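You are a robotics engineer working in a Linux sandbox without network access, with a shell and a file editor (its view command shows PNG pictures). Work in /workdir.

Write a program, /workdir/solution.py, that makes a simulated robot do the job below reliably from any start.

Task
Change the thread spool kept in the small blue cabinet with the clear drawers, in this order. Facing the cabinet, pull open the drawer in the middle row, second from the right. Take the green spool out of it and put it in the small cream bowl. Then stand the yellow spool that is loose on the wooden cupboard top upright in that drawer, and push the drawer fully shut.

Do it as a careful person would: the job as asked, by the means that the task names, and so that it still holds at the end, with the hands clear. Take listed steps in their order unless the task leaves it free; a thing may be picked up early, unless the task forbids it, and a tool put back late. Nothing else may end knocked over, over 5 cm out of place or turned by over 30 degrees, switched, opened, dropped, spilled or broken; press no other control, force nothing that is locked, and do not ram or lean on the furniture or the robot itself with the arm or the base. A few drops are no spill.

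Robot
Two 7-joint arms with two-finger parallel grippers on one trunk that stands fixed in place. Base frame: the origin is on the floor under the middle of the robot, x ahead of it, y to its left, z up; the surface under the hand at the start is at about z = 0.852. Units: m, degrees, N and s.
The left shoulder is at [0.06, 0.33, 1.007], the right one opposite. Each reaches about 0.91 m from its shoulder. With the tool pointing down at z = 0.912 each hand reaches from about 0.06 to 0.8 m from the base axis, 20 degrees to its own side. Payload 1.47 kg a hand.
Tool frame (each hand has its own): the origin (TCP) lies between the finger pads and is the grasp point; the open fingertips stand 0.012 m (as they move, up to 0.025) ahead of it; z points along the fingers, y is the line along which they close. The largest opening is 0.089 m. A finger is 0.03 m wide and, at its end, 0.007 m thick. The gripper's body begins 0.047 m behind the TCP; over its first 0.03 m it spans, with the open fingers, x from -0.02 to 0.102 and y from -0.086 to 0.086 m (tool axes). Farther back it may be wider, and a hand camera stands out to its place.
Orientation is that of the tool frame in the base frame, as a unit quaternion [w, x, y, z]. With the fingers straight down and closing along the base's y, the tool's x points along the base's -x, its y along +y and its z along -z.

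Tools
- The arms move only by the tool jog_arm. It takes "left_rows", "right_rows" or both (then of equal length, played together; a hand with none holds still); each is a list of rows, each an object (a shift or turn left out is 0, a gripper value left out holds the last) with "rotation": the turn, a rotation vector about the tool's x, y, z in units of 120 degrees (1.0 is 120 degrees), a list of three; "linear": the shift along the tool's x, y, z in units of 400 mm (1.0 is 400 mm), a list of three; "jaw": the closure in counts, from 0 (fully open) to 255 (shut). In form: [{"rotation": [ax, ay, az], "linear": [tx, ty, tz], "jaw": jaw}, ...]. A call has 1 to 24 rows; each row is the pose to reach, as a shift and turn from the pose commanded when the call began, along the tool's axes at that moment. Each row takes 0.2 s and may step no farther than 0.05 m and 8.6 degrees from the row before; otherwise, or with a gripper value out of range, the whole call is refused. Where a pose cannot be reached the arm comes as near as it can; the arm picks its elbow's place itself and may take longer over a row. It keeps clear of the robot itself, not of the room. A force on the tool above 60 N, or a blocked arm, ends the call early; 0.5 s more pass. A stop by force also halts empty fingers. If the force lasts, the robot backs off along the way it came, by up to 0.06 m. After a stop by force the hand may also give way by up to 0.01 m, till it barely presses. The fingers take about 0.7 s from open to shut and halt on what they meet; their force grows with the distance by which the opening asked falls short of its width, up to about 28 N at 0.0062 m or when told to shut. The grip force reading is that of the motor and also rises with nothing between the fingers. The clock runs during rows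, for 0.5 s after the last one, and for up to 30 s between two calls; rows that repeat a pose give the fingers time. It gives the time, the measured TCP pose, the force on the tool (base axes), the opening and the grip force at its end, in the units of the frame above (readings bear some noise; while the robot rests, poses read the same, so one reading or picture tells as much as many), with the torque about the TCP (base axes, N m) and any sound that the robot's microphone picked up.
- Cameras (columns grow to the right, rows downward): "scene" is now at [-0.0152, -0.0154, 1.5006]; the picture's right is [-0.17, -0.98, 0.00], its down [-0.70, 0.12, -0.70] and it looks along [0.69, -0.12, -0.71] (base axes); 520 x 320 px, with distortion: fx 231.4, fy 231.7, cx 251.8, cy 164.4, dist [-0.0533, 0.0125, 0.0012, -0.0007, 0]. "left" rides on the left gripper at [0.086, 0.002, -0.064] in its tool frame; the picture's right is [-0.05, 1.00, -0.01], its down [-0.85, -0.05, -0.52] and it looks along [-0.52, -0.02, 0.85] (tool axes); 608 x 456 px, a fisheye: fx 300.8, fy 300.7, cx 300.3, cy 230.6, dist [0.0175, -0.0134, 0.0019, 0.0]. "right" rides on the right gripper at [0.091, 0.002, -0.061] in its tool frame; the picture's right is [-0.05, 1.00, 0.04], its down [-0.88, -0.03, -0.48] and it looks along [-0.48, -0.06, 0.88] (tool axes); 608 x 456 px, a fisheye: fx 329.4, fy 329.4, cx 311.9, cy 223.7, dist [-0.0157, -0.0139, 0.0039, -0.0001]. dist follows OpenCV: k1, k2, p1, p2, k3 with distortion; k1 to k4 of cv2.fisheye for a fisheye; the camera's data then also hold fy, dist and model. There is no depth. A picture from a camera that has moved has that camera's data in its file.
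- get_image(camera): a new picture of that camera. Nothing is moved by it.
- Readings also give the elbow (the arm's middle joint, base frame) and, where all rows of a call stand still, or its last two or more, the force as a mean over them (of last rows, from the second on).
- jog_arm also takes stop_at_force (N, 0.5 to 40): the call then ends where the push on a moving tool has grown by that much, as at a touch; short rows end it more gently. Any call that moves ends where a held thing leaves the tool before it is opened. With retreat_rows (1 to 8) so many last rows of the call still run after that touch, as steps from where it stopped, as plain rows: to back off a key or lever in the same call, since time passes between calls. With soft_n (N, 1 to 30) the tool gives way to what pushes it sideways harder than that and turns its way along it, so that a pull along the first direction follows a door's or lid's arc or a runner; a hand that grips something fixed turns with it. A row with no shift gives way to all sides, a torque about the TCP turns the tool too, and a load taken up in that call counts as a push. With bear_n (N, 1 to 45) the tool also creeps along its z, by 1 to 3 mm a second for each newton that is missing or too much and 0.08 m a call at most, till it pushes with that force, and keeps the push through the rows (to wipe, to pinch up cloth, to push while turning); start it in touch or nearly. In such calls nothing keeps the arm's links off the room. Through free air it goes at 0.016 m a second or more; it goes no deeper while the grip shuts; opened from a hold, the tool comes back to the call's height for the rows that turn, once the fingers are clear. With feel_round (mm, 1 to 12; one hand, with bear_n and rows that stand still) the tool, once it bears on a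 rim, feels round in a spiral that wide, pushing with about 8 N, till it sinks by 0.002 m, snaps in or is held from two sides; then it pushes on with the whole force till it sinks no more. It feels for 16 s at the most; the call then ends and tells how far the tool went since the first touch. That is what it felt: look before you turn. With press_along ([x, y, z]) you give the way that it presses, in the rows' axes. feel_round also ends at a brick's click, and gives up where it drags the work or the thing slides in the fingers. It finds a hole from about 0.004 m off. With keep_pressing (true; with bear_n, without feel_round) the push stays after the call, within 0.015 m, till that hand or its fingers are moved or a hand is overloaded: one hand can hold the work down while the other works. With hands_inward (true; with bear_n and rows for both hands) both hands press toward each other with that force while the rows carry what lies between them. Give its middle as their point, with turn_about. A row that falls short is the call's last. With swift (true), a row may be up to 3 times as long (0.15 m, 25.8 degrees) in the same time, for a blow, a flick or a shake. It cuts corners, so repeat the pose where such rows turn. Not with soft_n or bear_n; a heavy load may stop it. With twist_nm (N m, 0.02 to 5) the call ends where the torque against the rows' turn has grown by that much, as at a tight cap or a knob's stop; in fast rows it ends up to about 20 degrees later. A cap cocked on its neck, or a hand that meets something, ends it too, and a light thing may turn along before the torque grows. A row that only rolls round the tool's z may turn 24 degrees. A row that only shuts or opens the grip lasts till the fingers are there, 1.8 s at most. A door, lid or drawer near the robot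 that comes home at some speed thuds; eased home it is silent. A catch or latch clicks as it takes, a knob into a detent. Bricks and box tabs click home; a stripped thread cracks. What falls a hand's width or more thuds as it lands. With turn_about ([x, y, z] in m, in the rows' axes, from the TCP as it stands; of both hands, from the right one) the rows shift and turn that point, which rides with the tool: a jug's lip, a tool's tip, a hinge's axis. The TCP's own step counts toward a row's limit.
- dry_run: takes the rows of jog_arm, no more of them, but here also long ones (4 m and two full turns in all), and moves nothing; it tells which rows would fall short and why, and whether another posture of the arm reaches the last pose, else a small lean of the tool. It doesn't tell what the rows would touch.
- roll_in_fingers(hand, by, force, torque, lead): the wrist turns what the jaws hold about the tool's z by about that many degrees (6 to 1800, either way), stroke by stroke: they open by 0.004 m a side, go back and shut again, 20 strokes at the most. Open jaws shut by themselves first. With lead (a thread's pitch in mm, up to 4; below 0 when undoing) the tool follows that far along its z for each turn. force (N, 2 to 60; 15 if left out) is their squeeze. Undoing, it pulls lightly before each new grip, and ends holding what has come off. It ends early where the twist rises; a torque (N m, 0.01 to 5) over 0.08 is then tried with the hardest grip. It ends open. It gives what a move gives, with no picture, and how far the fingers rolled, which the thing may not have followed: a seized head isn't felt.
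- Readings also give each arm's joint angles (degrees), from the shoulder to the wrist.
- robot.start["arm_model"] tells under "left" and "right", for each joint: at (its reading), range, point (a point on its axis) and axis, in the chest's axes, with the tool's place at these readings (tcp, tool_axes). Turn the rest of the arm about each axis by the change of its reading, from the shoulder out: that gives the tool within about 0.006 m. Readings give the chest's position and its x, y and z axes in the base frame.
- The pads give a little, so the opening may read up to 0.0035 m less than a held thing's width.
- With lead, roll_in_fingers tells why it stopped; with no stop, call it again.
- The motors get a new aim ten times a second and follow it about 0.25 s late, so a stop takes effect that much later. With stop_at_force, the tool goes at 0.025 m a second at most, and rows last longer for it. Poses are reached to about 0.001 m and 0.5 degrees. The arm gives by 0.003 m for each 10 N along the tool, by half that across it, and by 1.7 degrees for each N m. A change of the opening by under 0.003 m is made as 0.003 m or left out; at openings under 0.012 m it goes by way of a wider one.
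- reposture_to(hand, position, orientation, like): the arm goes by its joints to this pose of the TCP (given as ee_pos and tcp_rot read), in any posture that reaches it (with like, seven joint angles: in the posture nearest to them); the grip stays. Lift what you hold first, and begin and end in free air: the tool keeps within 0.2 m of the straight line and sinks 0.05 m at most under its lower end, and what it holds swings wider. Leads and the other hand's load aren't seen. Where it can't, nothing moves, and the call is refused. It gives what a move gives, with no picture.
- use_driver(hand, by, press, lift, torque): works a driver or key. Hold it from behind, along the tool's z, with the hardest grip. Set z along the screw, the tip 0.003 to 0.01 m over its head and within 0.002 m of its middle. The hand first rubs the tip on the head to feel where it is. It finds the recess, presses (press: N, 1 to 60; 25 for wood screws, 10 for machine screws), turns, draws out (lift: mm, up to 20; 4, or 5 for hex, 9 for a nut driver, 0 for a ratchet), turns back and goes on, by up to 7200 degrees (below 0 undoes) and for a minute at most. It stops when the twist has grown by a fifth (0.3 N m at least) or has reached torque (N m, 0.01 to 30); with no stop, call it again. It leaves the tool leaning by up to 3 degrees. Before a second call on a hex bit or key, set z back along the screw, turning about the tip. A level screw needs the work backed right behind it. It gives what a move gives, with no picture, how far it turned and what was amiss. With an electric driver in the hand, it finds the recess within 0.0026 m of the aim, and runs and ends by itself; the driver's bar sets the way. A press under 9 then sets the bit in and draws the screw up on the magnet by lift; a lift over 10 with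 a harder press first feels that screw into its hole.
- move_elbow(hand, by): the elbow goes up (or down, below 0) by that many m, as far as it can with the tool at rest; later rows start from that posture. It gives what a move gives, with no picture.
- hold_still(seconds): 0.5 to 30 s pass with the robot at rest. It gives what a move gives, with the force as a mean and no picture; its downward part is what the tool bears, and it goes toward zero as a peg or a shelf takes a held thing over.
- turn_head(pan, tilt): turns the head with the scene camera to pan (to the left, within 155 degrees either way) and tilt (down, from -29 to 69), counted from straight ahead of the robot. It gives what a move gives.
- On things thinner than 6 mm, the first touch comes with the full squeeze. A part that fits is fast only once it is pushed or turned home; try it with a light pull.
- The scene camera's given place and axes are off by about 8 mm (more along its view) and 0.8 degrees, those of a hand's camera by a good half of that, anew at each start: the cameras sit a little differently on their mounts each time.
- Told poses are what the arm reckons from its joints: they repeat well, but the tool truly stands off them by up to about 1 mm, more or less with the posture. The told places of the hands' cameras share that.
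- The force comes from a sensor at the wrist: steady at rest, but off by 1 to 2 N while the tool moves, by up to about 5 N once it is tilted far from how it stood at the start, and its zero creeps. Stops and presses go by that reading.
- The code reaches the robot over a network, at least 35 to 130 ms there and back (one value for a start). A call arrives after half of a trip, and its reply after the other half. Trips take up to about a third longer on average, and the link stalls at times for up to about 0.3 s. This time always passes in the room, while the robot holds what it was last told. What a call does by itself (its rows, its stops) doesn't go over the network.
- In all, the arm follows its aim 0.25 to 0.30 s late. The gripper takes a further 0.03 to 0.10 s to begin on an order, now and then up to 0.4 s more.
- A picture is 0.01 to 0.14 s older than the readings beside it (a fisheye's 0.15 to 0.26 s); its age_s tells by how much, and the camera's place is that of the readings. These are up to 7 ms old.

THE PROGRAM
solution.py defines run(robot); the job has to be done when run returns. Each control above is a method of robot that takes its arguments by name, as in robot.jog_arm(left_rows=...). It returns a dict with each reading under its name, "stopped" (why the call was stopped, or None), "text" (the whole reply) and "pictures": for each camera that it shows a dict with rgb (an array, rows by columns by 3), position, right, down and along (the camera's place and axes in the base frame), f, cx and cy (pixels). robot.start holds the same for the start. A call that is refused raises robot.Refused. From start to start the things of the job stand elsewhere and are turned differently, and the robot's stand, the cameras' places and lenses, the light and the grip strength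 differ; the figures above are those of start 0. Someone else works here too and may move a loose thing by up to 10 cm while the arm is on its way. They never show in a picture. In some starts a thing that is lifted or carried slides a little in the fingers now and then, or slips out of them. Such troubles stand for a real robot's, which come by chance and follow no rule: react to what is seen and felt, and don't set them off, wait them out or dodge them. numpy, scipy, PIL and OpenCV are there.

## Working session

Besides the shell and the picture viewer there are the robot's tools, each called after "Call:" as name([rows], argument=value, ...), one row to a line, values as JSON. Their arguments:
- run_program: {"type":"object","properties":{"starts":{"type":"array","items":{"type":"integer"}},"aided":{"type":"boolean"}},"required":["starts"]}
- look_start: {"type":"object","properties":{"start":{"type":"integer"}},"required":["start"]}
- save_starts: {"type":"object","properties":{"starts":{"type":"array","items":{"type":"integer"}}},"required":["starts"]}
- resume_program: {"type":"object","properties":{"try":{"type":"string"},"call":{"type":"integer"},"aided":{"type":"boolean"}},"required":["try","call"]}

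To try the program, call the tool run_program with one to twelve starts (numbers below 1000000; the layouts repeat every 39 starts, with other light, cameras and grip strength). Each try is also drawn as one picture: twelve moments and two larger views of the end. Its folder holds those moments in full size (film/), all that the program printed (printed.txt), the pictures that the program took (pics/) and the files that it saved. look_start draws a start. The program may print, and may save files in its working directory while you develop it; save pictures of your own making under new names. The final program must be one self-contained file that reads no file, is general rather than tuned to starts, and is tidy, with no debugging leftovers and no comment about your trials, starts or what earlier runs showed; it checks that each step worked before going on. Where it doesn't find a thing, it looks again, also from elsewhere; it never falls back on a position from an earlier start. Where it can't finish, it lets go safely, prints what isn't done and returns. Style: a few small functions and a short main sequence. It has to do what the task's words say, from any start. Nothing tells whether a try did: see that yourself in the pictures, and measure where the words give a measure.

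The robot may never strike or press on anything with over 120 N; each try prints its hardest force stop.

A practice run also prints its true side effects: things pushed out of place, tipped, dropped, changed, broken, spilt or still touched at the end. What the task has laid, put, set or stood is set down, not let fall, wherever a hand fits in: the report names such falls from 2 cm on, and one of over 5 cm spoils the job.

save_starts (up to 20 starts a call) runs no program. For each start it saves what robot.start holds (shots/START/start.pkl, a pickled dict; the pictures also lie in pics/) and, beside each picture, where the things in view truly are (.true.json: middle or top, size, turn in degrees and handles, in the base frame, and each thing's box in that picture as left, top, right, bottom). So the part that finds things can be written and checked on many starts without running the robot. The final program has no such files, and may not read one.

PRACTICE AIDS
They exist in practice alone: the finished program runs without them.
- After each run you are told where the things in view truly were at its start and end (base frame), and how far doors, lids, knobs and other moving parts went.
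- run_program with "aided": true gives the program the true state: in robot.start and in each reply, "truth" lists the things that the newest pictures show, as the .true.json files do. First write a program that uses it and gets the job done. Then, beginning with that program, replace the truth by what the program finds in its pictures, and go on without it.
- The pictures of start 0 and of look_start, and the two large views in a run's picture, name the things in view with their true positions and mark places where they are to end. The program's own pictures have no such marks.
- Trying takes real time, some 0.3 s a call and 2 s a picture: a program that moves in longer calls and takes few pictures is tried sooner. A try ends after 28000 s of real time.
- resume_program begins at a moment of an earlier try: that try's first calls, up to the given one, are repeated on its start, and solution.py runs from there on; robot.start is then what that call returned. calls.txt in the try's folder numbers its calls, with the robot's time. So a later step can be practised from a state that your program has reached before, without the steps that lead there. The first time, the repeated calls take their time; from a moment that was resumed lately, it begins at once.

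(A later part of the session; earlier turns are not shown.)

Call:
run_program(starts=[601157,162989,619166,516084,179452,231390,273750,11648,65170,75649,705736,601245])

```text
start 601157: the program ran to its end; ended at 336 s after 184 calls; force stops 0; side effects: none; picture: runs/055_start601157/film.png
truly, at the start (base frame, m): middle third trimmings cabinet drawer middle [0.606, 0.166, 0.823], slid to 0.0 (shut 0.0, open 0.116); small bowl middle [0.601, -0.141, 0.757], turned 93.0 degrees; thread spool middle [0.396, -0.294, 0.757], turned 151.0 degrees; button middle [0.552, 0.268, 0.874], turned -85.0 degrees; button middle [0.57, 0.191, 0.874], turned -53.0 degrees; top second trimmings cabinet drawer middle [0.597, 0.261, 0.886], slid to 0.0 (shut 0.0, open 0.116); top third trimmings cabinet drawer middle [0.606, 0.166, 0.886], slid to 0.0 (shut 0.0, open 0.116); button middle [0.587, 0.136, 0.874], turned -78.0 degrees; button middle [0.543, 0.362, 0.874], turned -85.0 degrees; top left trimmings cabinet drawer middle [0.589, 0.355, 0.886], slid to 0.0 (shut 0.0, open 0.116); top right trimmings cabinet drawer middle [0.615, 0.072, 0.886], slid to 0.0 (shut 0.0, open 0.116); middle second trimmings cabinet drawer middle [0.597, 0.261, 0.823], slid to 0.0 (shut 0.0, open 0.116); button middle [0.587, 0.097, 0.812], turned -120.0 degrees; dial middle [0.479, -0.233, 0.781], turned to 0.0 degrees (shut 0.0, open 355.0); middle left trimmings cabinet drawer middle [0.589, 0.355, 0.823], slid to 0.0 (shut 0.0, open 0.116); middle right trimmings cabinet drawer middle [0.615, 0.072, 0.823], slid to 0.0 (shut 0.0, open 0.116)
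truly, at the end (base frame, m): middle third trimmings cabinet drawer middle [0.606, 0.166, 0.823], slid to -0.0 (shut 0.0, open 0.116); thread spool middle [0.6, -0.141, 0.764], turned -16.0 degrees; small bowl middle [0.601, -0.141, 0.757], turned 93.0 degrees; thread spool middle [0.583, 0.164, 0.831], turned -159.0 degrees; button middle [0.543, 0.362, 0.874], turned -85.0 degrees
truly, parts that move: middle third trimmings cabinet drawer slides from 0 (shut) to 116 (open) mm: 0 at the start, 0 to 116.1 on the way, -0 at the end; top second trimmings cabinet drawer slides from 0 (shut) to 116 (open) mm: 0 at the start, 0 to 0 on the way, 0 at the end; top third trimmings cabinet drawer slides from 0 (shut) to 116 (open) mm: 0 at the start, 0 to 0 on the way, 0 at the end; top left trimmings cabinet drawer slides from 0 (shut) to 116 (open) mm: 0 at the start, 0 to 0 on the way, 0 at the end; top right trimmings cabinet drawer slides from 0 (shut) to 116 (open) mm: 0 at the start, 0 to 0 on the way, 0 at the end; middle second trimmings cabinet drawer slides from 0 (shut) to 116 (open) mm: 0 at the start, 0 to 0 on the way, 0 at the end; dial turns from 0 (shut) to 355 (open) degrees: 0 at the start, 0 to 0 on the way, 0 at the end; middle left trimmings cabinet drawer slides from 0 (shut) to 116 (open) mm: 0 at the start, 0 to 0 on the way, 0 at the end
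The spool is changed and the drawer is shut.

start 162989: the program ran to its end; ended at 409 s after 198 calls; force stops 0; side effects: none; picture: runs/055_start162989/film.png
truly, at the start (base frame, m): middle third trimmings cabinet drawer middle [0.571, 0.601, 0.924], slid to 0.0258 (shut 0.0, open 0.129); thread spool middle [0.541, 0.56, 0.93], turned 146.0 degrees; small bowl middle [0.473, 0.484, 0.851], turned 171.0 degrees; thread spool middle [0.796, 0.517, 0.849], turned 175.0 degrees; middle third trimmings cabinet drawer inside top [0.572, 0.602, 0.909], turned -45.0 degrees; button middle [0.471, 0.668, 0.981], turned -45.0 degrees; button middle [0.397, 0.744, 0.981], turned -45.0 degrees; top second trimmings cabinet drawer middle [0.515, 0.695, 0.994], slid to 0.0 (shut 0.0, open 0.129); top third trimmings cabinet drawer middle [0.589, 0.619, 0.994], slid to 0.0 (shut 0.0, open 0.129); button middle [0.496, 0.705, 0.981], turned -119.0 degrees; button middle [0.568, 0.64, 0.981], turned 73.0 degrees; button middle [0.586, 0.627, 0.981], turned 153.0 degrees; button middle [0.643, 0.523, 0.981], turned 138.0 degrees; button middle [0.531, 0.708, 0.981], turned 1.0 degrees; button middle [0.435, 0.764, 0.981], turned -5.0 degrees; top left trimmings cabinet drawer middle [0.441, 0.77, 0.994], slid to 0.0 (shut 0.0, open 0.129)
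truly, at the end (base frame, m): middle third trimmings cabinet drawer middle [0.589, 0.619, 0.924], slid to -0.0 (shut 0.0, open 0.129); thread spool middle [0.473, 0.482, 0.856], turned 154.0 degrees; small bowl middle [0.474, 0.484, 0.851], turned 171.0 degrees; thread spool middle [0.57, 0.599, 0.93], turned 145.0 degrees; middle third trimmings cabinet drawer inside top [0.59, 0.621, 0.909], turned -45.0 degrees
truly, parts that move: middle third trimmings cabinet drawer slides from 0 (shut) to 129 (open) mm: 25.8 at the start, -0 to 129.3 on the way, -0 at the end; top second trimmings cabinet drawer slides from 0 (shut) to 129 (open) mm: 0 at the start, 0 to 0 on the way, 0 at the end; top third trimmings cabinet drawer slides from 0 (shut) to 129 (open) mm: 0 at the start, 0 to 0 on the way, 0 at the end; top left trimmings cabinet drawer slides from 0 (shut) to 129 (open) mm: 0 at the start, 0 to 0 on the way, 0 at the end; dial turns from 0 (shut) to 355 (open) degrees: 0 at the start, 0 to 0 on the way, 0 at the end; top right trimmings cabinet drawer slides from 0 (shut) to 129 (open) mm: 0 at the start, 0 to 0 on the way, 0 at the end; middle right trimmings cabinet drawer slides from 0 (shut) to 129 (open) mm: 0 at the start, 0 to 0 on the way, 0 at the end; bottom right trimmings cabinet drawer slides from 0 (shut) to 129 (open) mm: 0 at the start, 0 to 0 on the way, 0 at the end
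The spool is changed and the drawer is shut.

start 619166: the program ran to its end; ended at 316 s after 169 calls; force stops 0; side effects: none; picture: runs/055_start619166/film.png
truly, at the start (base frame, m): middle third trimmings cabinet drawer middle [0.619, 0.072, 0.95], slid to 0.0263 (shut 0.0, open 0.134); thread spool middle [0.636, 0.057, 0.959], turned 37.0 degrees; small bowl middle [0.448, 0.04, 0.876], turned -10.0 degrees; thread spool middle [0.51, 0.158, 0.875], turned 2.0 degrees; middle third trimmings cabinet drawer inside top [0.621, 0.072, 0.935], turned -96.0 degrees; button middle [0.596, -0.033, 1.009], turned -79.0 degrees; button middle [0.588, -0.002, 1.009], turned -99.0 degrees; dial middle [0.433, -0.142, 0.901], turned to 0.0 degrees (shut 0.0, open 355.0); button middle [0.621, 0.196, 1.009], turned -17.0 degrees; button middle [0.617, 0.152, 1.009], turned -118.0 degrees; top right trimmings cabinet drawer middle [0.633, -0.04, 1.022], slid to 0.0 (shut 0.0, open 0.134); button middle [0.619, 0.103, 1.009], turned 56.0 degrees; button middle [0.576, -0.05, 0.937], turned -78.0 degrees; button middle [0.62, 0.305, 1.009], turned 84.0 degrees; drying timer middle [0.433, -0.142, 0.868], turned -96.0 degrees; button middle [0.623, 0.067, 1.009], turned 0.0 degrees
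truly, at the end (base frame, m): middle third trimmings cabinet drawer middle [0.645, 0.069, 0.95], slid to -0.0 (shut 0.0, open 0.134); thread spool middle [0.449, 0.04, 0.883], turned 177.0 degrees; small bowl middle [0.448, 0.04, 0.876], turned -10.0 degrees; thread spool middle [0.617, 0.073, 0.959], turned 2.0 degrees; water bottle cap middle [0.547, -0.469, 1.053], turned -96.0 degrees; button middle [0.62, 0.305, 1.009], turned 84.0 degrees; button middle [0.621, 0.196, 1.009], turned -17.0 degrees; water bottle middle [0.547, -0.469, 0.954], turned -96.0 degrees; dial middle [0.433, -0.142, 0.901], turned to 0.0 degrees (shut 0.0, open 355.0); top left trimmings cabinet drawer middle [0.67, 0.286, 1.022], slid to 0.0 (shut 0.0, open 0.134); button middle [0.617, 0.152, 1.009], turned -118.0 degrees; top second trimmings cabinet drawer middle [0.658, 0.178, 1.022], slid to 0.0 (shut 0.0, open 0.134); button middle [0.67, 0.211, 1.009], turned 10.0 degrees; drying timer middle [0.433, -0.142, 0.868], turned -96.0 degrees; button middle [0.619, 0.103, 1.009], turned 56.0 degrees
truly, parts that move: middle third trimmings cabinet drawer slides from 0 (shut) to 134 (open) mm: 26.3 at the start, -0 to 133.6 on the way, -0 at the end; dial turns from 0 (shut) to 355 (open) degrees: 0 at the start, 0 to 0 on the way, 0 at the end; top right trimmings cabinet drawer slides from 0 (shut) to 134 (open) mm: 0 at the start, 0 to 0 on the way, 0 at the end; middle right trimmings cabinet drawer slides from 0 (shut) to 134 (open) mm: 0 at the start, 0 to 0 on the way, 0 at the end; top third trimmings cabinet drawer slides from 0 (shut) to 134 (open) mm: 0 at the start, 0 to 0 on the way, 0 at the end; top left trimmings cabinet drawer slides from 0 (shut) to 134 (open) mm: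 0 at the start, 0 to 0 on the way, 0 at the end; top second trimmings cabinet drawer slides from 0 (shut) to 134 (open) mm: 0 at the start, 0 to 0 on the way, 0 at the end; spotlight switch rocker turns from -7 (shut) to 7 (open) degrees: 7 at the start, 7 to 7 on the way, 7 at the end
The spool is changed and the drawer is shut.

start 516084: the program ran to its end; ended at 283 s after 157 calls; force stops 0; side effects: none; picture: runs/055_start516084/film.png
truly, at the start (base frame, m): middle third trimmings cabinet drawer middle [0.562, 0.084, 0.93], slid to 0.0253 (shut 0.0, open 0.13); small bowl middle [0.341, -0.16, 0.857], turned 59.0 degrees; thread spool middle [0.529, -0.204, 0.857], turned 42.0 degrees; middle third trimmings cabinet drawer inside top [0.564, 0.084, 0.915], turned -91.0 degrees; button middle [0.534, 0.072, 0.987], turned -86.0 degrees; button middle [0.564, 0.17, 0.987], turned 111.0 degrees; top third trimmings cabinet drawer middle [0.587, 0.083, 1.0], slid to 0.0 (shut 0.0, open 0.13); top second trimmings cabinet drawer middle [0.589, 0.189, 1.0], slid to 0.0 (shut 0.0, open 0.13); button middle [0.589, 0.164, 0.987], turned -27.0 degrees; button middle [0.573, 0.223, 0.987], turned -62.0 degrees; button middle [0.597, 0.082, 0.987], turned 15.0 degrees; button middle [0.603, 0.05, 0.987], turned -56.0 degrees; button middle [0.541, 0.309, 0.987], turned 89.0 degrees; button middle [0.544, 0.011, 0.917], turned -77.0 degrees; top right trimmings cabinet drawer middle [0.586, -0.023, 1.0], slid to 0.0 (shut 0.0, open 0.13); middle second trimmings cabinet drawer middle [0.589, 0.189, 0.93], slid to 0.0 (shut 0.0, open 0.13)
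truly, at the end (base frame, m): middle third trimmings cabinet drawer middle [0.587, 0.083, 0.93], slid to -0.0 (shut 0.0, open 0.13); thread spool middle [0.338, -0.159, 0.864], turned 43.0 degrees; small bowl middle [0.341, -0.16, 0.857], turned 59.0 degrees; thread spool middle [0.559, 0.082, 0.939], turned 72.0 degrees; water bottle cap middle [0.543, -0.446, 1.041], turned -91.0 degrees; button middle [0.541, 0.309, 0.987], turned 89.0 degrees; top left trimmings cabinet drawer middle [0.591, 0.296, 1.0], slid to 0.0 (shut 0.0, open 0.13); button middle [0.573, 0.223, 0.987], turned -62.0 degrees; dial middle [0.399, -0.315, 0.883], turned to 0.0 degrees (shut 0.0, open 355.0); top second trimmings cabinet drawer middle [0.589, 0.189, 1.0], slid to 0.0 (shut 0.0, open 0.13); button middle [0.564, 0.17, 0.987], turned 111.0 degrees; button middle [0.589, 0.164, 0.987], turned -27.0 degrees; drying timer middle [0.399, -0.315, 0.851], turned -91.0 degrees; water bottle middle [0.543, -0.446, 0.94], turned -91.0 degrees; middle left trimmings cabinet drawer middle [0.591, 0.296, 0.93], slid to 0.0 (shut 0.0, open 0.13); button middle [0.534, 0.072, 0.987], turned -86.0 degrees
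truly, parts that move: middle third trimmings cabinet drawer slides from 0 (shut) to 130 (open) mm: 25.3 at the start, -0 to 129.9 on the way, -0 at the end; top third trimmings cabinet drawer slides from 0 (shut) to 130 (open) mm: 0 at the start, 0 to 0 on the way, 0 at the end; top second trimmings cabinet drawer slides from 0 (shut) to 130 (open) mm: 0 at the start, 0 to 0 on the way, 0 at the end; top right trimmings cabinet drawer slides from 0 (shut) to 130 (open) mm: 0 at the start, 0 to 0 on the way, 0 at the end; middle second trimmings cabinet drawer slides from 0 (shut) to 130 (open) mm: 0 at the start, 0 to 0 on the way, 0 at the end; top left trimmings cabinet drawer slides from 0 (shut) to 130 (open) mm: 0 at the start, 0 to 0 on the way, 0 at the end; middle left trimmings cabinet drawer slides from 0 (shut) to 130 (open) mm: 0 at the start, 0 to 0 on the way, 0 at the end; dial turns from 0 (shut) to 355 (open) degrees: 0 at the start, 0 to 0 on the way, 0 at the end
The spool is changed and the drawer is shut.

start 179452: the program ran to its end; ended at 227 s after 133 calls; force stops 0; side effects: none; picture: runs/055_start179452/film.png
truly, at the start (base frame, m): middle third trimmings cabinet drawer middle [0.698, 0.052, 0.94], slid to 0.0256 (shut 0.0, open 0.131); thread spool middle [0.66, 0.033, 0.946], turned 107.0 degrees; small bowl middle [0.461, 0.011, 0.868], turned 141.0 degrees; thread spool middle [0.647, -0.379, 0.863], turned -4.0 degrees; button middle [0.705, 0.13, 0.997], turned -62.0 degrees; button middle [0.707, 0.085, 0.997], turned -81.0 degrees; top third trimmings cabinet drawer middle [0.724, 0.05, 1.01], slid to 0.0 (shut 0.0, open 0.131); button middle [0.696, -0.063, 0.997], turned -78.0 degrees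; dial middle [0.498, -0.426, 0.892], turned to 0.0 degrees (shut 0.0, open 355.0); top second trimmings cabinet drawer middle [0.733, 0.156, 1.01], slid to 0.0 (shut 0.0, open 0.131); button middle [0.672, -0.065, 0.926], turned 98.0 degrees; button middle [0.693, 0.28, 0.997], turned -95.0 degrees; button middle [0.73, 0.184, 0.997], turned -91.0 degrees; button middle [0.712, -0.027, 0.997], turned -55.0 degrees; top right trimmings cabinet drawer middle [0.714, -0.057, 1.01], slid to 0.0 (shut 0.0, open 0.131); button middle [0.741, 0.136, 0.997], turned -19.0 degrees
truly, at the end (base frame, m): middle third trimmings cabinet drawer middle [0.724, 0.05, 0.94], slid to -0.0 (shut 0.0, open 0.131); thread spool middle [0.464, 0.01, 0.871], turned 97.0 degrees; small bowl middle [0.461, 0.01, 0.868], turned 141.0 degrees; thread spool middle [0.697, 0.052, 0.946], turned -22.0 degrees; water bottle cap middle [0.64, -0.479, 1.046], turned -95.0 degrees; dial middle [0.498, -0.426, 0.892], turned to 0.0 degrees (shut 0.0, open 355.0); drying timer middle [0.498, -0.426, 0.86], turned -95.0 degrees
truly, parts that move: middle third trimmings cabinet drawer slides from 0 (shut) to 131 (open) mm: 25.6 at the start, -0 to 130.9 on the way, -0 at the end; top third trimmings cabinet drawer slides from 0 (shut) to 131 (open) mm: 0 at the start, 0 to 0 on the way, 0 at the end; dial turns from 0 (shut) to 355 (open) degrees: 0 at the start, 0 to 0 on the way, 0 at the end; top second trimmings cabinet drawer slides from 0 (shut) to 131 (open) mm: 0 at the start, 0 to 0 on the way, 0 at the end; top right trimmings cabinet drawer slides from 0 (shut) to 131 (open) mm: 0 at the start, 0 to 0 on the way, 0 at the end; top left trimmings cabinet drawer slides from 0 (shut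) to 131 (open) mm: 0 at the start, 0 to 0 on the way, 0 at the end; middle second trimmings cabinet drawer slides from 0 (shut) to 131 (open) mm: 0 at the start, 0 to 0 on the way, 0 at the end; middle left trimmings cabinet drawer slides from 0 (shut) to 131 (open) mm: 0 at the start, 0 to 0 on the way, 0 at the end
The spool is changed and the drawer is shut.

start 231390: the program ran to its end; ended at 280 s after 156 calls; force stops 0; side effects: none; picture: runs/055_start231390/film.png
truly, at the start (base frame, m): middle third trimmings cabinet drawer middle [0.932, 0.015, 0.922], slid to 0.0254 (shut 0.0, open 0.128); thread spool middle [0.943, 0.023, 0.928], turned -88.0 degrees; small bowl middle [0.689, 0.031, 0.849], turned -81.0 degrees; thread spool middle [0.932, -0.293, 0.847], turned 154.0 degrees; middle third trimmings cabinet drawer inside top [0.933, 0.014, 0.907], turned -94.0 degrees
truly, at the end (base frame, m): middle third trimmings cabinet drawer middle [0.957, 0.013, 0.922], slid to -0.0 (shut 0.0, open 0.128); thread spool middle [0.687, 0.031, 0.854], turned -73.0 degrees; small bowl middle [0.689, 0.031, 0.849], turned -81.0 degrees; thread spool middle [0.932, 0.014, 0.928], turned 147.0 degrees; middle third trimmings cabinet drawer inside top [0.959, 0.013, 0.907], turned -94.0 degrees
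truly, parts that move: middle third trimmings cabinet drawer slides from 0 (shut) to 128 (open) mm: 25.4 at the start, -0 to 127.6 on the way, -0 at the end; dial turns from 0 (shut) to 355 (open) degrees: 0 at the start, 0 to 0 on the way, 0 at the end; spotlight switch rocker turns from -7 (shut) to 7 (open) degrees: 7 at the start, 7 to 7 on the way, 7 at the end; top right trimmings cabinet drawer slides from 0 (shut) to 128 (open) mm: 0 at the start, 0 to 0 on the way, 0 at the end; middle right trimmings cabinet drawer slides from 0 (shut) to 128 (open) mm: 0 at the start, 0 to 0 on the way, 0 at the end; top third trimmings cabinet drawer slides from 0 (shut) to 128 (open) mm: 0 at the start, 0 to 0 on the way, 0 at the end; bottom right trimmings cabinet drawer slides from 0 (shut) to 128 (open) mm: 0 at the start, 0 to 0 on the way, 0 at the end; bottom third trimmings cabinet drawer slides from 0 (shut) to 128 (open) mm: 0 at the start, 0 to 0 on the way, 0 at the end
Setback: the yellow spool is not seen where it was
The spool is changed and the drawer is shut.

start 273750: the program ran to its end; ended at 239 s after 138 calls; force stops 0; side effects: none; picture: runs/055_start273750/film.png
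truly, at the start (base frame, m): middle third trimmings cabinet drawer middle [0.702, 0.214, 0.957], slid to 0.0 (shut 0.0, open 0.133); small bowl middle [0.418, 0.173, 0.883], turned -23.0 degrees; thread spool middle [0.683, -0.063, 0.882], turned -150.0 degrees; middle third trimmings cabinet drawer inside top [0.703, 0.214, 0.942], turned -84.0 degrees; dial middle [0.548, -0.097, 0.909], turned to 0.0 degrees (shut 0.0, open 355.0); drying timer middle [0.548, -0.097, 0.876], turned -84.0 degrees; top right trimmings cabinet drawer middle [0.713, 0.106, 1.029], slid to 0.0 (shut 0.0, open 0.133); button middle [0.687, 0.08, 0.944], turned -65.0 degrees; button middle [0.638, 0.329, 1.015], turned 96.0 degrees; button middle [0.689, 0.179, 1.015], turned 12.0 degrees; middle right trimmings cabinet drawer middle [0.713, 0.106, 0.957], slid to 0.0 (shut 0.0, open 0.133); button middle [0.734, 0.12, 1.015], turned -75.0 degrees; button middle [0.626, 0.437, 1.015], turned -84.0 degrees; water bottle cap middle [0.722, -0.328, 1.067], turned -84.0 degrees; button middle [0.677, 0.349, 1.015], turned -8.0 degrees; top second trimmings cabinet drawer middle [0.69, 0.322, 1.029], slid to 0.0 (shut 0.0, open 0.133)
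truly, at the end (base frame, m): middle third trimmings cabinet drawer middle [0.702, 0.214, 0.957], slid to -0.0 (shut 0.0, open 0.133); thread spool middle [0.415, 0.173, 0.89], turned -118.0 degrees; small bowl middle [0.418, 0.173, 0.883], turned -23.0 degrees; thread spool middle [0.675, 0.212, 0.966], turned -110.0 degrees; button middle [0.638, 0.329, 1.015], turned 96.0 degrees; button middle [0.626, 0.437, 1.015], turned -84.0 degrees; button middle [0.677, 0.349, 1.015], turned -8.0 degrees; top second trimmings cabinet drawer middle [0.69, 0.322, 1.029], slid to 0.0 (shut 0.0, open 0.133); top left trimmings cabinet drawer middle [0.679, 0.43, 1.029], slid to 0.0 (shut 0.0, open 0.133); water bottle cap middle [0.722, -0.328, 1.067], turned -84.0 degrees
truly, parts that move: middle third trimmings cabinet drawer slides from 0 (shut) to 133 (open) mm: 0 at the start, 0 to 132.7 on the way, -0 at the end; dial turns from 0 (shut) to 355 (open) degrees: 0 at the start, 0 to 0 on the way, 0 at the end; top right trimmings cabinet drawer slides from 0 (shut) to 133 (open) mm: 0 at the start, 0 to 0 on the way, 0 at the end; middle right trimmings cabinet drawer slides from 0 (shut) to 133 (open) mm: 0 at the start, 0 to 0 on the way, 0 at the end; top second trimmings cabinet drawer slides from 0 (shut) to 133 (open) mm: 0 at the start, 0 to 0 on the way, 0 at the end; top third trimmings cabinet drawer slides from 0 (shut) to 133 (open) mm: 0 at the start, 0 to 0 on the way, 0 at the end; top left trimmings cabinet drawer slides from 0 (shut) to 133 (open) mm: 0 at the start, 0 to 0 on the way, 0 at the end; spotlight switch rocker turns from -7 (shut) to 7 (open) degrees: 7 at the start, 7 to 7 on the way, 7 at the end
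The spool is changed and the drawer is shut.

start 11648: the program ran to its end; ended at 443 s after 235 calls; force stops 0; side effects: none; picture: runs/055_start11648/film.png
truly, at the start (base frame, m): middle third trimmings cabinet drawer middle [0.737, 0.227, 0.97], slid to 0.0 (shut 0.0, open 0.135); thread spool middle [0.682, 0.253, 0.979], turned 110.0 degrees; small bowl middle [0.677, -0.146, 0.892], turned -76.0 degrees; thread spool middle [0.448, -0.305, 0.894], turned -85.0 degrees; middle third trimmings cabinet drawer inside top [0.739, 0.227, 0.954], turned -87.0 degrees; button middle [0.692, 0.312, 1.029], turned 143.0 degrees; dial middle [0.575, -0.342, 0.92], turned to 0.0 degrees (shut 0.0, open 355.0); top third trimmings cabinet drawer middle [0.737, 0.227, 1.042], slid to 0.0 (shut 0.0, open 0.135); water bottle cap middle [0.725, -0.324, 1.076], turned -87.0 degrees; top right trimmings cabinet drawer middle [0.742, 0.117, 1.042], slid to 0.0 (shut 0.0, open 0.135); top second trimmings cabinet drawer middle [0.732, 0.337, 1.042], slid to 0.0 (shut 0.0, open 0.135); button middle [0.704, 0.088, 0.956], turned -47.0 degrees; drying timer middle [0.575, -0.342, 0.887], turned -87.0 degrees; button middle [0.674, 0.457, 1.029], turned -87.0 degrees
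truly, at the end (base frame, m): middle third trimmings cabinet drawer middle [0.737, 0.227, 0.97], slid to -0.0 (shut 0.0, open 0.135); thread spool middle [0.671, -0.146, 0.901], turned 95.0 degrees; small bowl middle [0.677, -0.146, 0.892], turned -76.0 degrees; thread spool middle [0.714, 0.225, 0.979], turned -40.0 degrees; dial middle [0.575, -0.342, 0.92], turned to 0.0 degrees (shut 0.0, open 355.0); button middle [0.692, 0.312, 1.029], turned 143.0 degrees; button middle [0.674, 0.457, 1.029], turned -87.0 degrees; water bottle cap middle [0.725, -0.324, 1.076], turned -87.0 degrees
truly, parts that move: middle third trimmings cabinet drawer slides from 0 (shut) to 135 (open) mm: 0 at the start, 0 to 134.7 on the way, -0 at the end; dial turns from 0 (shut) to 355 (open) degrees: 0 at the start, 0 to 0 on the way, 0 at the end; top third trimmings cabinet drawer slides from 0 (shut) to 135 (open) mm: 0 at the start, 0 to 0 on the way, 0 at the end; top right trimmings cabinet drawer slides from 0 (shut) to 135 (open) mm: 0 at the start, 0 to 0 on the way, 0 at the end; top second trimmings cabinet drawer slides from 0 (shut) to 135 (open) mm: 0 at the start, 0 to 0 on the way, 0 at the end; top left trimmings cabinet drawer slides from 0 (shut) to 135 (open) mm: 0 at the start, 0 to 0 on the way, 0 at the end; middle second trimmings cabinet drawer slides from 0 (shut) to 135 (open) mm: 0 at the start, 0 to 0 on the way, 0 at the end; spotlight switch rocker turns from -7 (shut) to 7 (open) degrees: 7 at the start, 7 to 7 on the way, 7 at the end
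Setback: the fingers did not get round the green spool
The spool is changed and the drawer is shut.

start 65170: the program ran to its end; ended at 266 s after 144 calls; force stops 0; side effects: none; picture: runs/055_start65170/film.png
truly, at the start (base frame, m): middle third trimmings cabinet drawer middle [0.615, 0.112, 0.847], slid to 0.0 (shut 0.0, open 0.117); small bowl middle [0.471, 0.297, 0.78], turned 153.0 degrees; thread spool middle [0.362, 0.043, 0.78], turned 10.0 degrees; button middle [0.564, 0.313, 0.898], turned -89.0 degrees; button middle [0.599, 0.023, 0.898], turned -115.0 degrees; top right trimmings cabinet drawer middle [0.617, 0.016, 0.91], slid to 0.0 (shut 0.0, open 0.117); top left trimmings cabinet drawer middle [0.61, 0.303, 0.91], slid to 0.0 (shut 0.0, open 0.117); dial middle [0.456, -0.1, 0.804], turned to 0.0 degrees (shut 0.0, open 355.0); button middle [0.602, 0.303, 0.898], turned 131.0 degrees; button middle [0.597, 0.217, 0.898], turned 35.0 degrees; top second trimmings cabinet drawer middle [0.612, 0.207, 0.91], slid to 0.0 (shut 0.0, open 0.117); drying timer middle [0.456, -0.1, 0.775], turned -89.0 degrees; button middle [0.576, 0.1, 0.898], turned 112.0 degrees; middle right trimmings cabinet drawer middle [0.617, 0.016, 0.847], slid to 0.0 (shut 0.0, open 0.117); middle left trimmings cabinet drawer middle [0.61, 0.303, 0.847], slid to 0.0 (shut 0.0, open 0.117); button middle [0.583, 0.038, 0.835], turned -76.0 degrees
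truly, at the end (base frame, m): middle third trimmings cabinet drawer middle [0.615, 0.112, 0.847], slid to -0.0 (shut 0.0, open 0.117); thread spool middle [0.47, 0.297, 0.786], turned 112.0 degrees; small bowl middle [0.471, 0.297, 0.78], turned 153.0 degrees; thread spool middle [0.592, 0.11, 0.854], turned 21.0 degrees; water bottle cap middle [0.594, -0.367, 0.943], turned -89.0 degrees; button middle [0.564, 0.313, 0.898], turned -89.0 degrees
truly, parts that move: middle third trimmings cabinet drawer slides from 0 (shut) to 117 (open) mm: 0 at the start, 0 to 117.2 on the way, -0 at the end; top right trimmings cabinet drawer slides from 0 (shut) to 117 (open) mm: 0 at the start, 0 to 0 on the way, 0 at the end; top left trimmings cabinet drawer slides from 0 (shut) to 117 (open) mm: 0 at the start, 0 to 0 on the way, 0 at the end; dial turns from 0 (shut) to 355 (open) degrees: 0 at the start, 0 to 0 on the way, 0 at the end; top second trimmings cabinet drawer slides from 0 (shut) to 117 (open) mm: 0 at the start, 0 to 0 on the way, 0 at the end; middle right trimmings cabinet drawer slides from 0 (shut) to 117 (open) mm: 0 at the start, 0 to 0 on the way, 0 at the end; middle left trimmings cabinet drawer slides from 0 (shut) to 117 (open) mm: 0 at the start, 0 to 0 on the way, 0 at the end; top third trimmings cabinet drawer slides from 0 (shut) to 117 (open) mm: 0 at the start, 0 to 0 on the way, 0 at the end
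The spool is changed and the drawer is shut.

start 75649: the program ran to its end; ended at 338 s after 192 calls; force stops 0; side effects: none; picture: runs/055_start75649/film.png
truly, at the start (base frame, m): middle third trimmings cabinet drawer middle [0.638, 0.18, 0.96], slid to 0.0 (shut 0.0, open 0.134); thread spool middle [0.622, 0.209, 0.966], turned 64.0 degrees; small bowl middle [0.443, 0.018, 0.884], turned -5.0 degrees; thread spool middle [0.373, -0.171, 0.881], turned -15.0 degrees; middle third trimmings cabinet drawer inside top [0.639, 0.18, 0.944], turned -85.0 degrees; button middle [0.593, 0.259, 1.018], turned -37.0 degrees; button middle [0.601, 0.207, 1.018], turned -65.0 degrees; button middle [0.608, 0.158, 1.018], turned -114.0 degrees; button middle [0.62, 0.052, 1.018], turned -1.0 degrees; top third trimmings cabinet drawer middle [0.638, 0.18, 1.032], slid to 0.0 (shut 0.0, open 0.134); top second trimmings cabinet drawer middle [0.628, 0.289, 1.032], slid to 0.0 (shut 0.0, open 0.134); button middle [0.566, 0.407, 1.018], turned -85.0 degrees; button middle [0.624, 0.088, 1.018], turned -110.0 degrees; top right trimmings cabinet drawer middle [0.647, 0.071, 1.032], slid to 0.0 (shut 0.0, open 0.134); button middle [0.641, 0.313, 1.018], turned 38.0 degrees; middle second trimmings cabinet drawer middle [0.628, 0.289, 0.96], slid to 0.0 (shut 0.0, open 0.134)
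truly, at the end (base frame, m): middle third trimmings cabinet drawer middle [0.638, 0.18, 0.96], slid to -0.0 (shut 0.0, open 0.134); thread spool middle [0.443, 0.016, 0.889], turned 48.0 degrees; small bowl middle [0.443, 0.018, 0.884], turned -5.0 degrees; thread spool middle [0.614, 0.178, 0.966], turned -10.0 degrees; button middle [0.566, 0.407, 1.018], turned -85.0 degrees; button middle [0.593, 0.259, 1.018], turned -37.0 degrees; top left trimmings cabinet drawer middle [0.618, 0.399, 1.032], slid to 0.0 (shut 0.0, open 0.134); water bottle cap middle [0.648, -0.368, 1.057], turned -85.0 degrees; top second trimmings cabinet drawer middle [0.628, 0.289, 1.032], slid to 0.0 (shut 0.0, open 0.134); button middle [0.601, 0.207, 1.018], turned -65.0 degrees; button middle [0.641, 0.313, 1.018], turned 38.0 degrees; button middle [0.608, 0.158, 1.018], turned -114.0 degrees; top third trimmings cabinet drawer middle [0.638, 0.18, 1.032], slid to 0.0 (shut 0.0, open 0.134); middle left trimmings cabinet drawer middle [0.618, 0.399, 0.96], slid to 0.0 (shut 0.0, open 0.134); middle second trimmings cabinet drawer middle [0.628, 0.289, 0.96], slid to 0.0 (shut 0.0, open 0.134); crayon middle [0.62, 0.399, 0.948], turned 5.0 degrees
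truly, parts that move: middle third trimmings cabinet drawer slides from 0 (shut) to 134 (open) mm: 0 at the start, 0 to 134.2 on the way, -0 at the end; top third trimmings cabinet drawer slides from 0 (shut) to 134 (open) mm: 0 at the start, 0 to 0 on the way, 0 at the end; top second trimmings cabinet drawer slides from 0 (shut) to 134 (open) mm: 0 at the start, 0 to 0 on the way, 0 at the end; top right trimmings cabinet drawer slides from 0 (shut) to 134 (open) mm: 0 at the start, 0 to 0 on the way, 0 at the end; middle second trimmings cabinet drawer slides from 0 (shut) to 134 (open) mm: 0 at the start, 0 to 0 on the way, 0 at the end; top left trimmings cabinet drawer slides from 0 (shut) to 134 (open) mm: 0 at the start, 0 to 0 on the way, 0 at the end; middle left trimmings cabinet drawer slides from 0 (shut) to 134 (open) mm: 0 at the start, 0 to 0 on the way, 0 at the end; middle right trimmings cabinet drawer slides from 0 (shut) to 134 (open) mm: 0 at the start, 0 to 0 on the way, 0 at the end
Setback: the green spool did not come along
The spool is changed and the drawer is shut.

start 705736: the program ran to its end; ended at 327 s after 189 calls; force stops 0; side effects: none; picture: runs/055_start705736/film.png
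truly, at the start (base frame, m): middle third trimmings cabinet drawer middle [0.712, 0.186, 0.924], slid to 0.0 (shut 0.0, open 0.129); small bowl middle [0.523, 0.228, 0.852], turned 23.0 degrees; thread spool middle [0.464, 0.004, 0.849], turned 153.0 degrees; middle third trimmings cabinet drawer inside top [0.714, 0.186, 0.909], turned -90.0 degrees; dial middle [0.532, -0.033, 0.877], turned to 0.0 degrees (shut 0.0, open 355.0); drying timer middle [0.532, -0.033, 0.845], turned -90.0 degrees; button middle [0.683, 0.111, 0.98], turned -84.0 degrees; top right trimmings cabinet drawer middle [0.712, 0.08, 0.994], slid to 0.0 (shut 0.0, open 0.129); button middle [0.668, 0.171, 0.98], turned 109.0 degrees; button middle [0.736, 0.065, 0.98], turned 0.0 degrees; button middle [0.696, 0.053, 0.911], turned -54.0 degrees; middle right trimmings cabinet drawer middle [0.712, 0.08, 0.924], slid to 0.0 (shut 0.0, open 0.129); top third trimmings cabinet drawer middle [0.712, 0.186, 0.994], slid to 0.0 (shut 0.0, open 0.129); button middle [0.682, 0.277, 0.98], turned -56.0 degrees; button middle [0.713, 0.082, 0.911], turned -32.0 degrees; button middle [0.662, 0.409, 0.98], turned -90.0 degrees
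truly, at the end (base frame, m): middle third trimmings cabinet drawer middle [0.712, 0.186, 0.924], slid to 0.0 (shut 0.0, open 0.129); thread spool middle [0.478, 0.286, 0.856], turned -130.0 degrees; small bowl middle [0.48, 0.287, 0.852], turned 21.0 degrees; thread spool middle [0.685, 0.186, 0.93], turned -166.0 degrees; water bottle cap middle [0.678, -0.341, 1.04], turned -90.0 degrees; button middle [0.662, 0.409, 0.98], turned -90.0 degrees
truly, parts that move: middle third trimmings cabinet drawer slides from 0 (shut) to 129 (open) mm: 0 at the start, 0 to 129 on the way, 0 at the end; dial turns from 0 (shut) to 355 (open) degrees: 0 at the start, 0 to 0 on the way, 0 at the end; top right trimmings cabinet drawer slides from 0 (shut) to 129 (open) mm: 0 at the start, 0 to 0 on the way, 0 at the end; middle right trimmings cabinet drawer slides from 0 (shut) to 129 (open) mm: 0 at the start, 0 to 0 on the way, 0 at the end; top third trimmings cabinet drawer slides from 0 (shut) to 129 (open) mm: 0 at the start, 0 to 0 on the way, 0 at the end; spotlight switch rocker turns from -7 (shut) to 7 (open) degrees: 7 at the start, 7 to 7 on the way, 7 at the end; bottom right trimmings cabinet drawer slides from 0 (shut) to 129 (open) mm: 0 at the start, 0 to 0 on the way, 0 at the end; top second trimmings cabinet drawer slides from 0 (shut) to 129 (open) mm: 0 at the start, 0 to 0 on the way, 0 at the end
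The spool is changed and the drawer is shut.

start 601245: the program ran to its end; ended at 274 s after 156 calls; force stops 0; side effects: none; picture: runs/055_start601245/film.png
truly, at the start (base frame, m): middle third trimmings cabinet drawer middle [0.705, 0.094, 0.934], slid to 0.0261 (shut 0.0, open 0.131); thread spool middle [0.719, 0.094, 0.943], turned -89.0 degrees; small bowl middle [0.517, -0.19, 0.859], turned -76.0 degrees; thread spool middle [0.655, -0.273, 0.86], turned 136.0 degrees; middle third trimmings cabinet drawer inside top [0.707, 0.094, 0.919], turned -94.0 degrees; button middle [0.681, 0.108, 0.992], turned -94.0 degrees; button middle [0.677, -0.02, 0.992], turned 47.0 degrees; button middle [0.695, 0.236, 0.992], turned -90.0 degrees; button middle [0.671, -0.017, 0.921], turned -61.0 degrees; button middle [0.725, 0.119, 0.992], turned -48.0 degrees; top third trimmings cabinet drawer middle [0.731, 0.092, 1.005], slid to 0.0 (shut 0.0, open 0.131); top right trimmings cabinet drawer middle [0.724, -0.015, 1.005], slid to 0.0 (shut 0.0, open 0.131); button middle [0.73, 0.066, 0.992], turned 12.0 degrees; top second trimmings cabinet drawer middle [0.738, 0.199, 1.005], slid to 0.0 (shut 0.0, open 0.131); button middle [0.723, 0.012, 0.992], turned -83.0 degrees; dial middle [0.511, -0.471, 0.886], turned to 0.0 degrees (shut 0.0, open 355.0)
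truly, at the end (base frame, m): middle third trimmings cabinet drawer middle [0.731, 0.092, 0.934], slid to -0.0 (shut 0.0, open 0.131); thread spool middle [0.515, -0.189, 0.867], turned -120.0 degrees; small bowl middle [0.517, -0.191, 0.859], turned -76.0 degrees; thread spool middle [0.706, 0.093, 0.943], turned 135.0 degrees; water bottle cap middle [0.66, -0.44, 1.035], turned -94.0 degrees; dial middle [0.511, -0.471, 0.886], turned to 0.0 degrees (shut 0.0, open 355.0)
truly, parts that move: middle third trimmings cabinet drawer slides from 0 (shut) to 131 (open) mm: 26.1 at the start, 0 to 131.5 on the way, -0 at the end; top third trimmings cabinet drawer slides from 0 (shut) to 131 (open) mm: 0 at the start, 0 to 0 on the way, 0 at the end; top right trimmings cabinet drawer slides from 0 (shut) to 131 (open) mm: 0 at the start, 0 to 0 on the way, 0 at the end; top second trimmings cabinet drawer slides from 0 (shut) to 131 (open) mm: 0 at the start, 0 to 0 on the way, 0 at the end; dial turns from 0 (shut) to 355 (open) degrees: 0 at the start, 0 to 0 on the way, 0 at the end; top left trimmings cabinet drawer slides from 0 (shut) to 131 (open) mm: 0 at the start, 0 to 0 on the way, 0 at the end; middle left trimmings cabinet drawer slides from 0 (shut) to 131 (open) mm: 0 at the start, 0 to 0 on the way, 0 at the end; middle right trimmings cabinet drawer slides from 0 (shut) to 131 (open) mm: 0 at the start, 0 to 0 on the way, 0 at the end
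Setback: the yellow spool is not seen where it was
The spool is changed and the drawer is shut.
```

```bash
cd /workdir && ls runs/055_start705736/pics | grep png | tr '\n' ' '; cat > /tmp/mon.py <<'E'
import glob,sys,cv2,numpy as np
T=[]
for d in sorted(glob.glob('/workdir/runs/%s_start*'%sys.argv[1])):
    P=sorted(glob.glob(d+'/pics/*.png'),key=lambda f:int(f.split('/')[-1].split('_')[0]))
    t=np.hstack([cv2.resize(cv2.imread(f)[108:348,184:424][::-1,::-1],(170,170),interpolation=cv2.INTER_AREA) for f in P[-2:]]).copy()
    cv2.putText(t,d.split('start')[1],(3,14),0,.5,(0,0,255),2); T.append(t)
T+=[T[0]*0]*(-len(T)%4)
cv2.imwrite('/workdir/m.png',np.vstack([np.hstack(T[i:i+4]) for i in range(0,len(T),4)]))
E
python3 /tmp/mon.py 055
```

```text
000_left.png 000_right.png 000_scene.png 001_scene.png 003_left.png 009_left.png 011_right.png 016_right.png 018_scene.png 023_right.png 026_right.png 030_right.png 036_left.png 039_left.png 043_left.png 061_left.png 065_left.png 069_left.png 072_left.png 076_left.png 080_left.png 098_left.png 103_left.png 120_left.png 125_left.png 140_left.png 144_left.png 150_left.png 159_left.png 169_left.png 172_left.png 176_left.png 180_left.png 186_left.png 202_left.png 206_left.png 221_left.png 
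```

View /workdir/m.png

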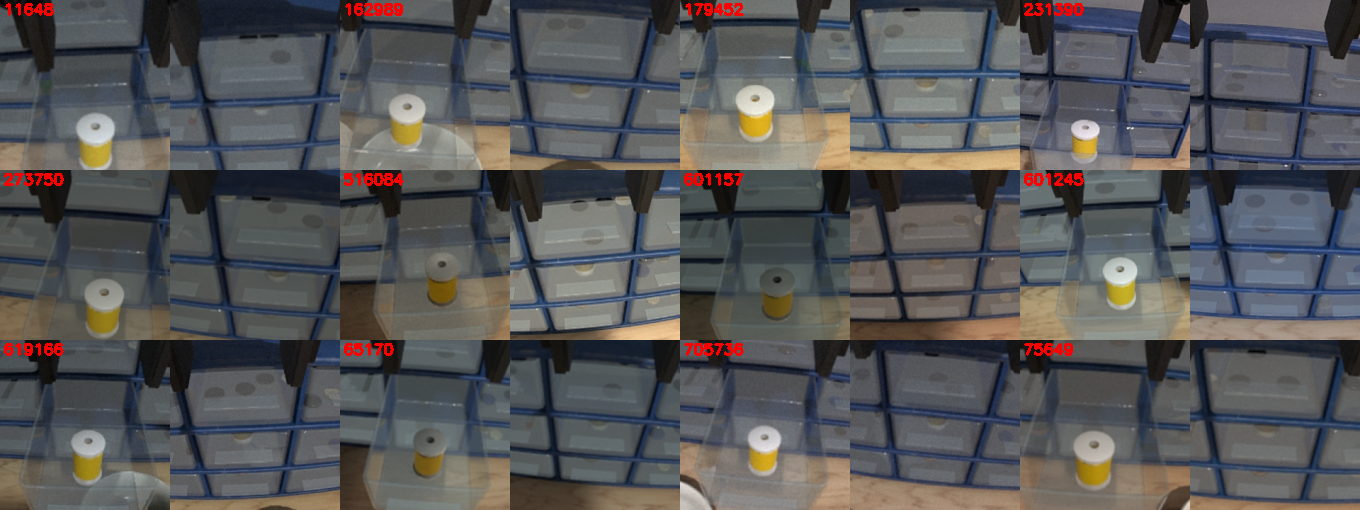

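View /workdir/runs/055_start705736/film.png

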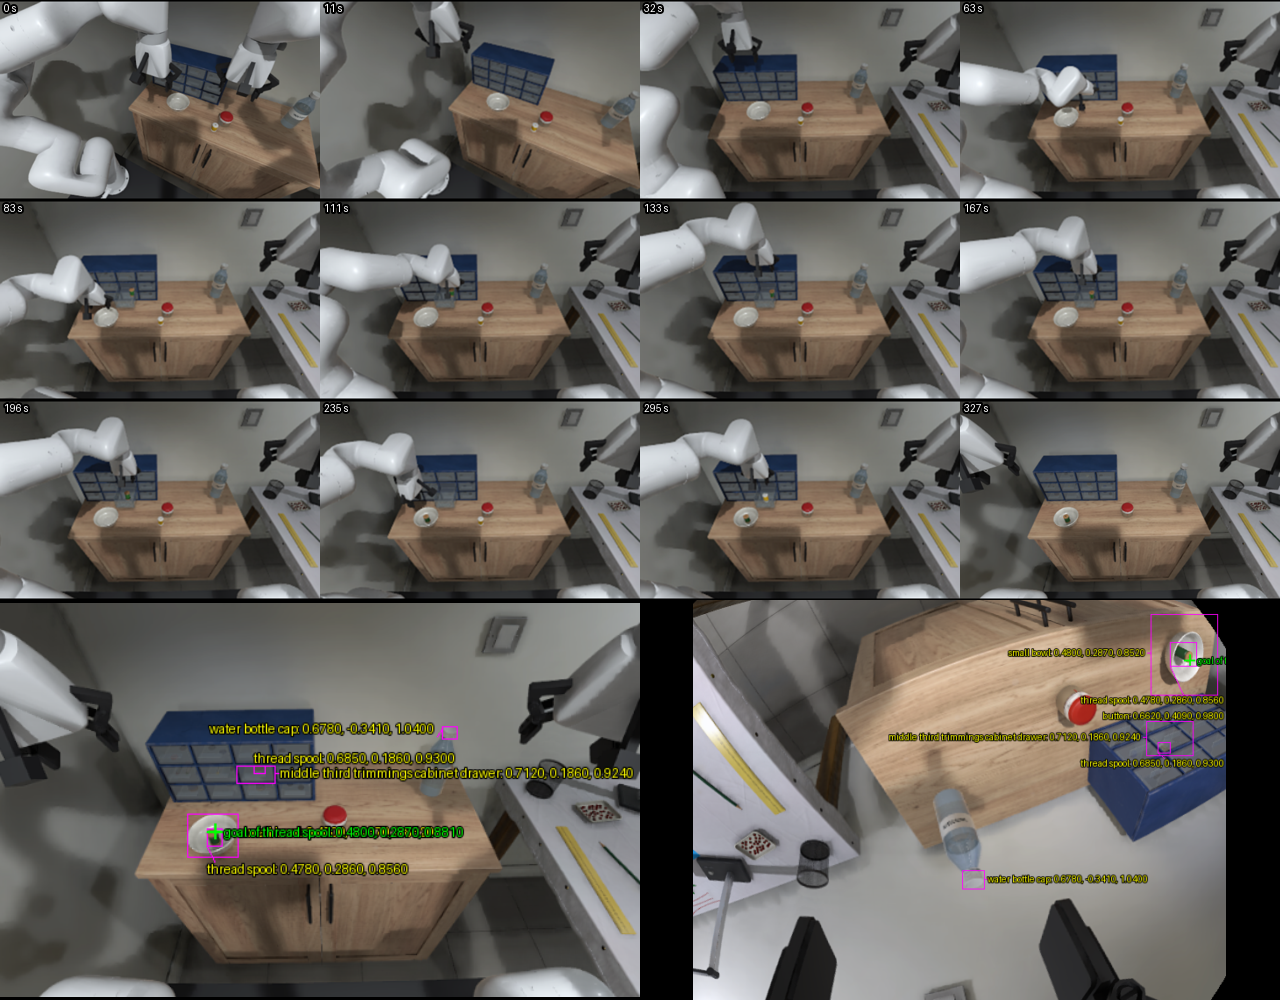

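```bash
cd /workdir && cat > /tmp/mon2.py <<'E'
import glob,sys,cv2,numpy as np
R=[]
for a in sys.argv[1:]:
    d,lo=a.split(':'); P=sorted(glob.glob('/workdir/runs/%s/pics/*.png'%d),key=lambda f:int(f.split('/')[-1].split('_')[0]))[int(lo):][:10]
    T=[cv2.putText(cv2.resize(cv2.imread(f)[68:388,144:464][::-1,::-1],(140,140),interpolation=cv2.INTER_AREA).copy(),d[9:]+' '+f.split('/')[-1][:5],(2,11),0,.38,(0,0,255),1) for f in P]
    R.append(np.hstack(T+[T[0]*0]*(10-len(T))))
cv2.imwrite('/workdir/m.png',np.vstack(R))
E
python3 /tmp/mon2.py 055_start11648:18 055_start75649:17 055_start231390:-10 055_start601245:-10
```

```text
(no output)
```

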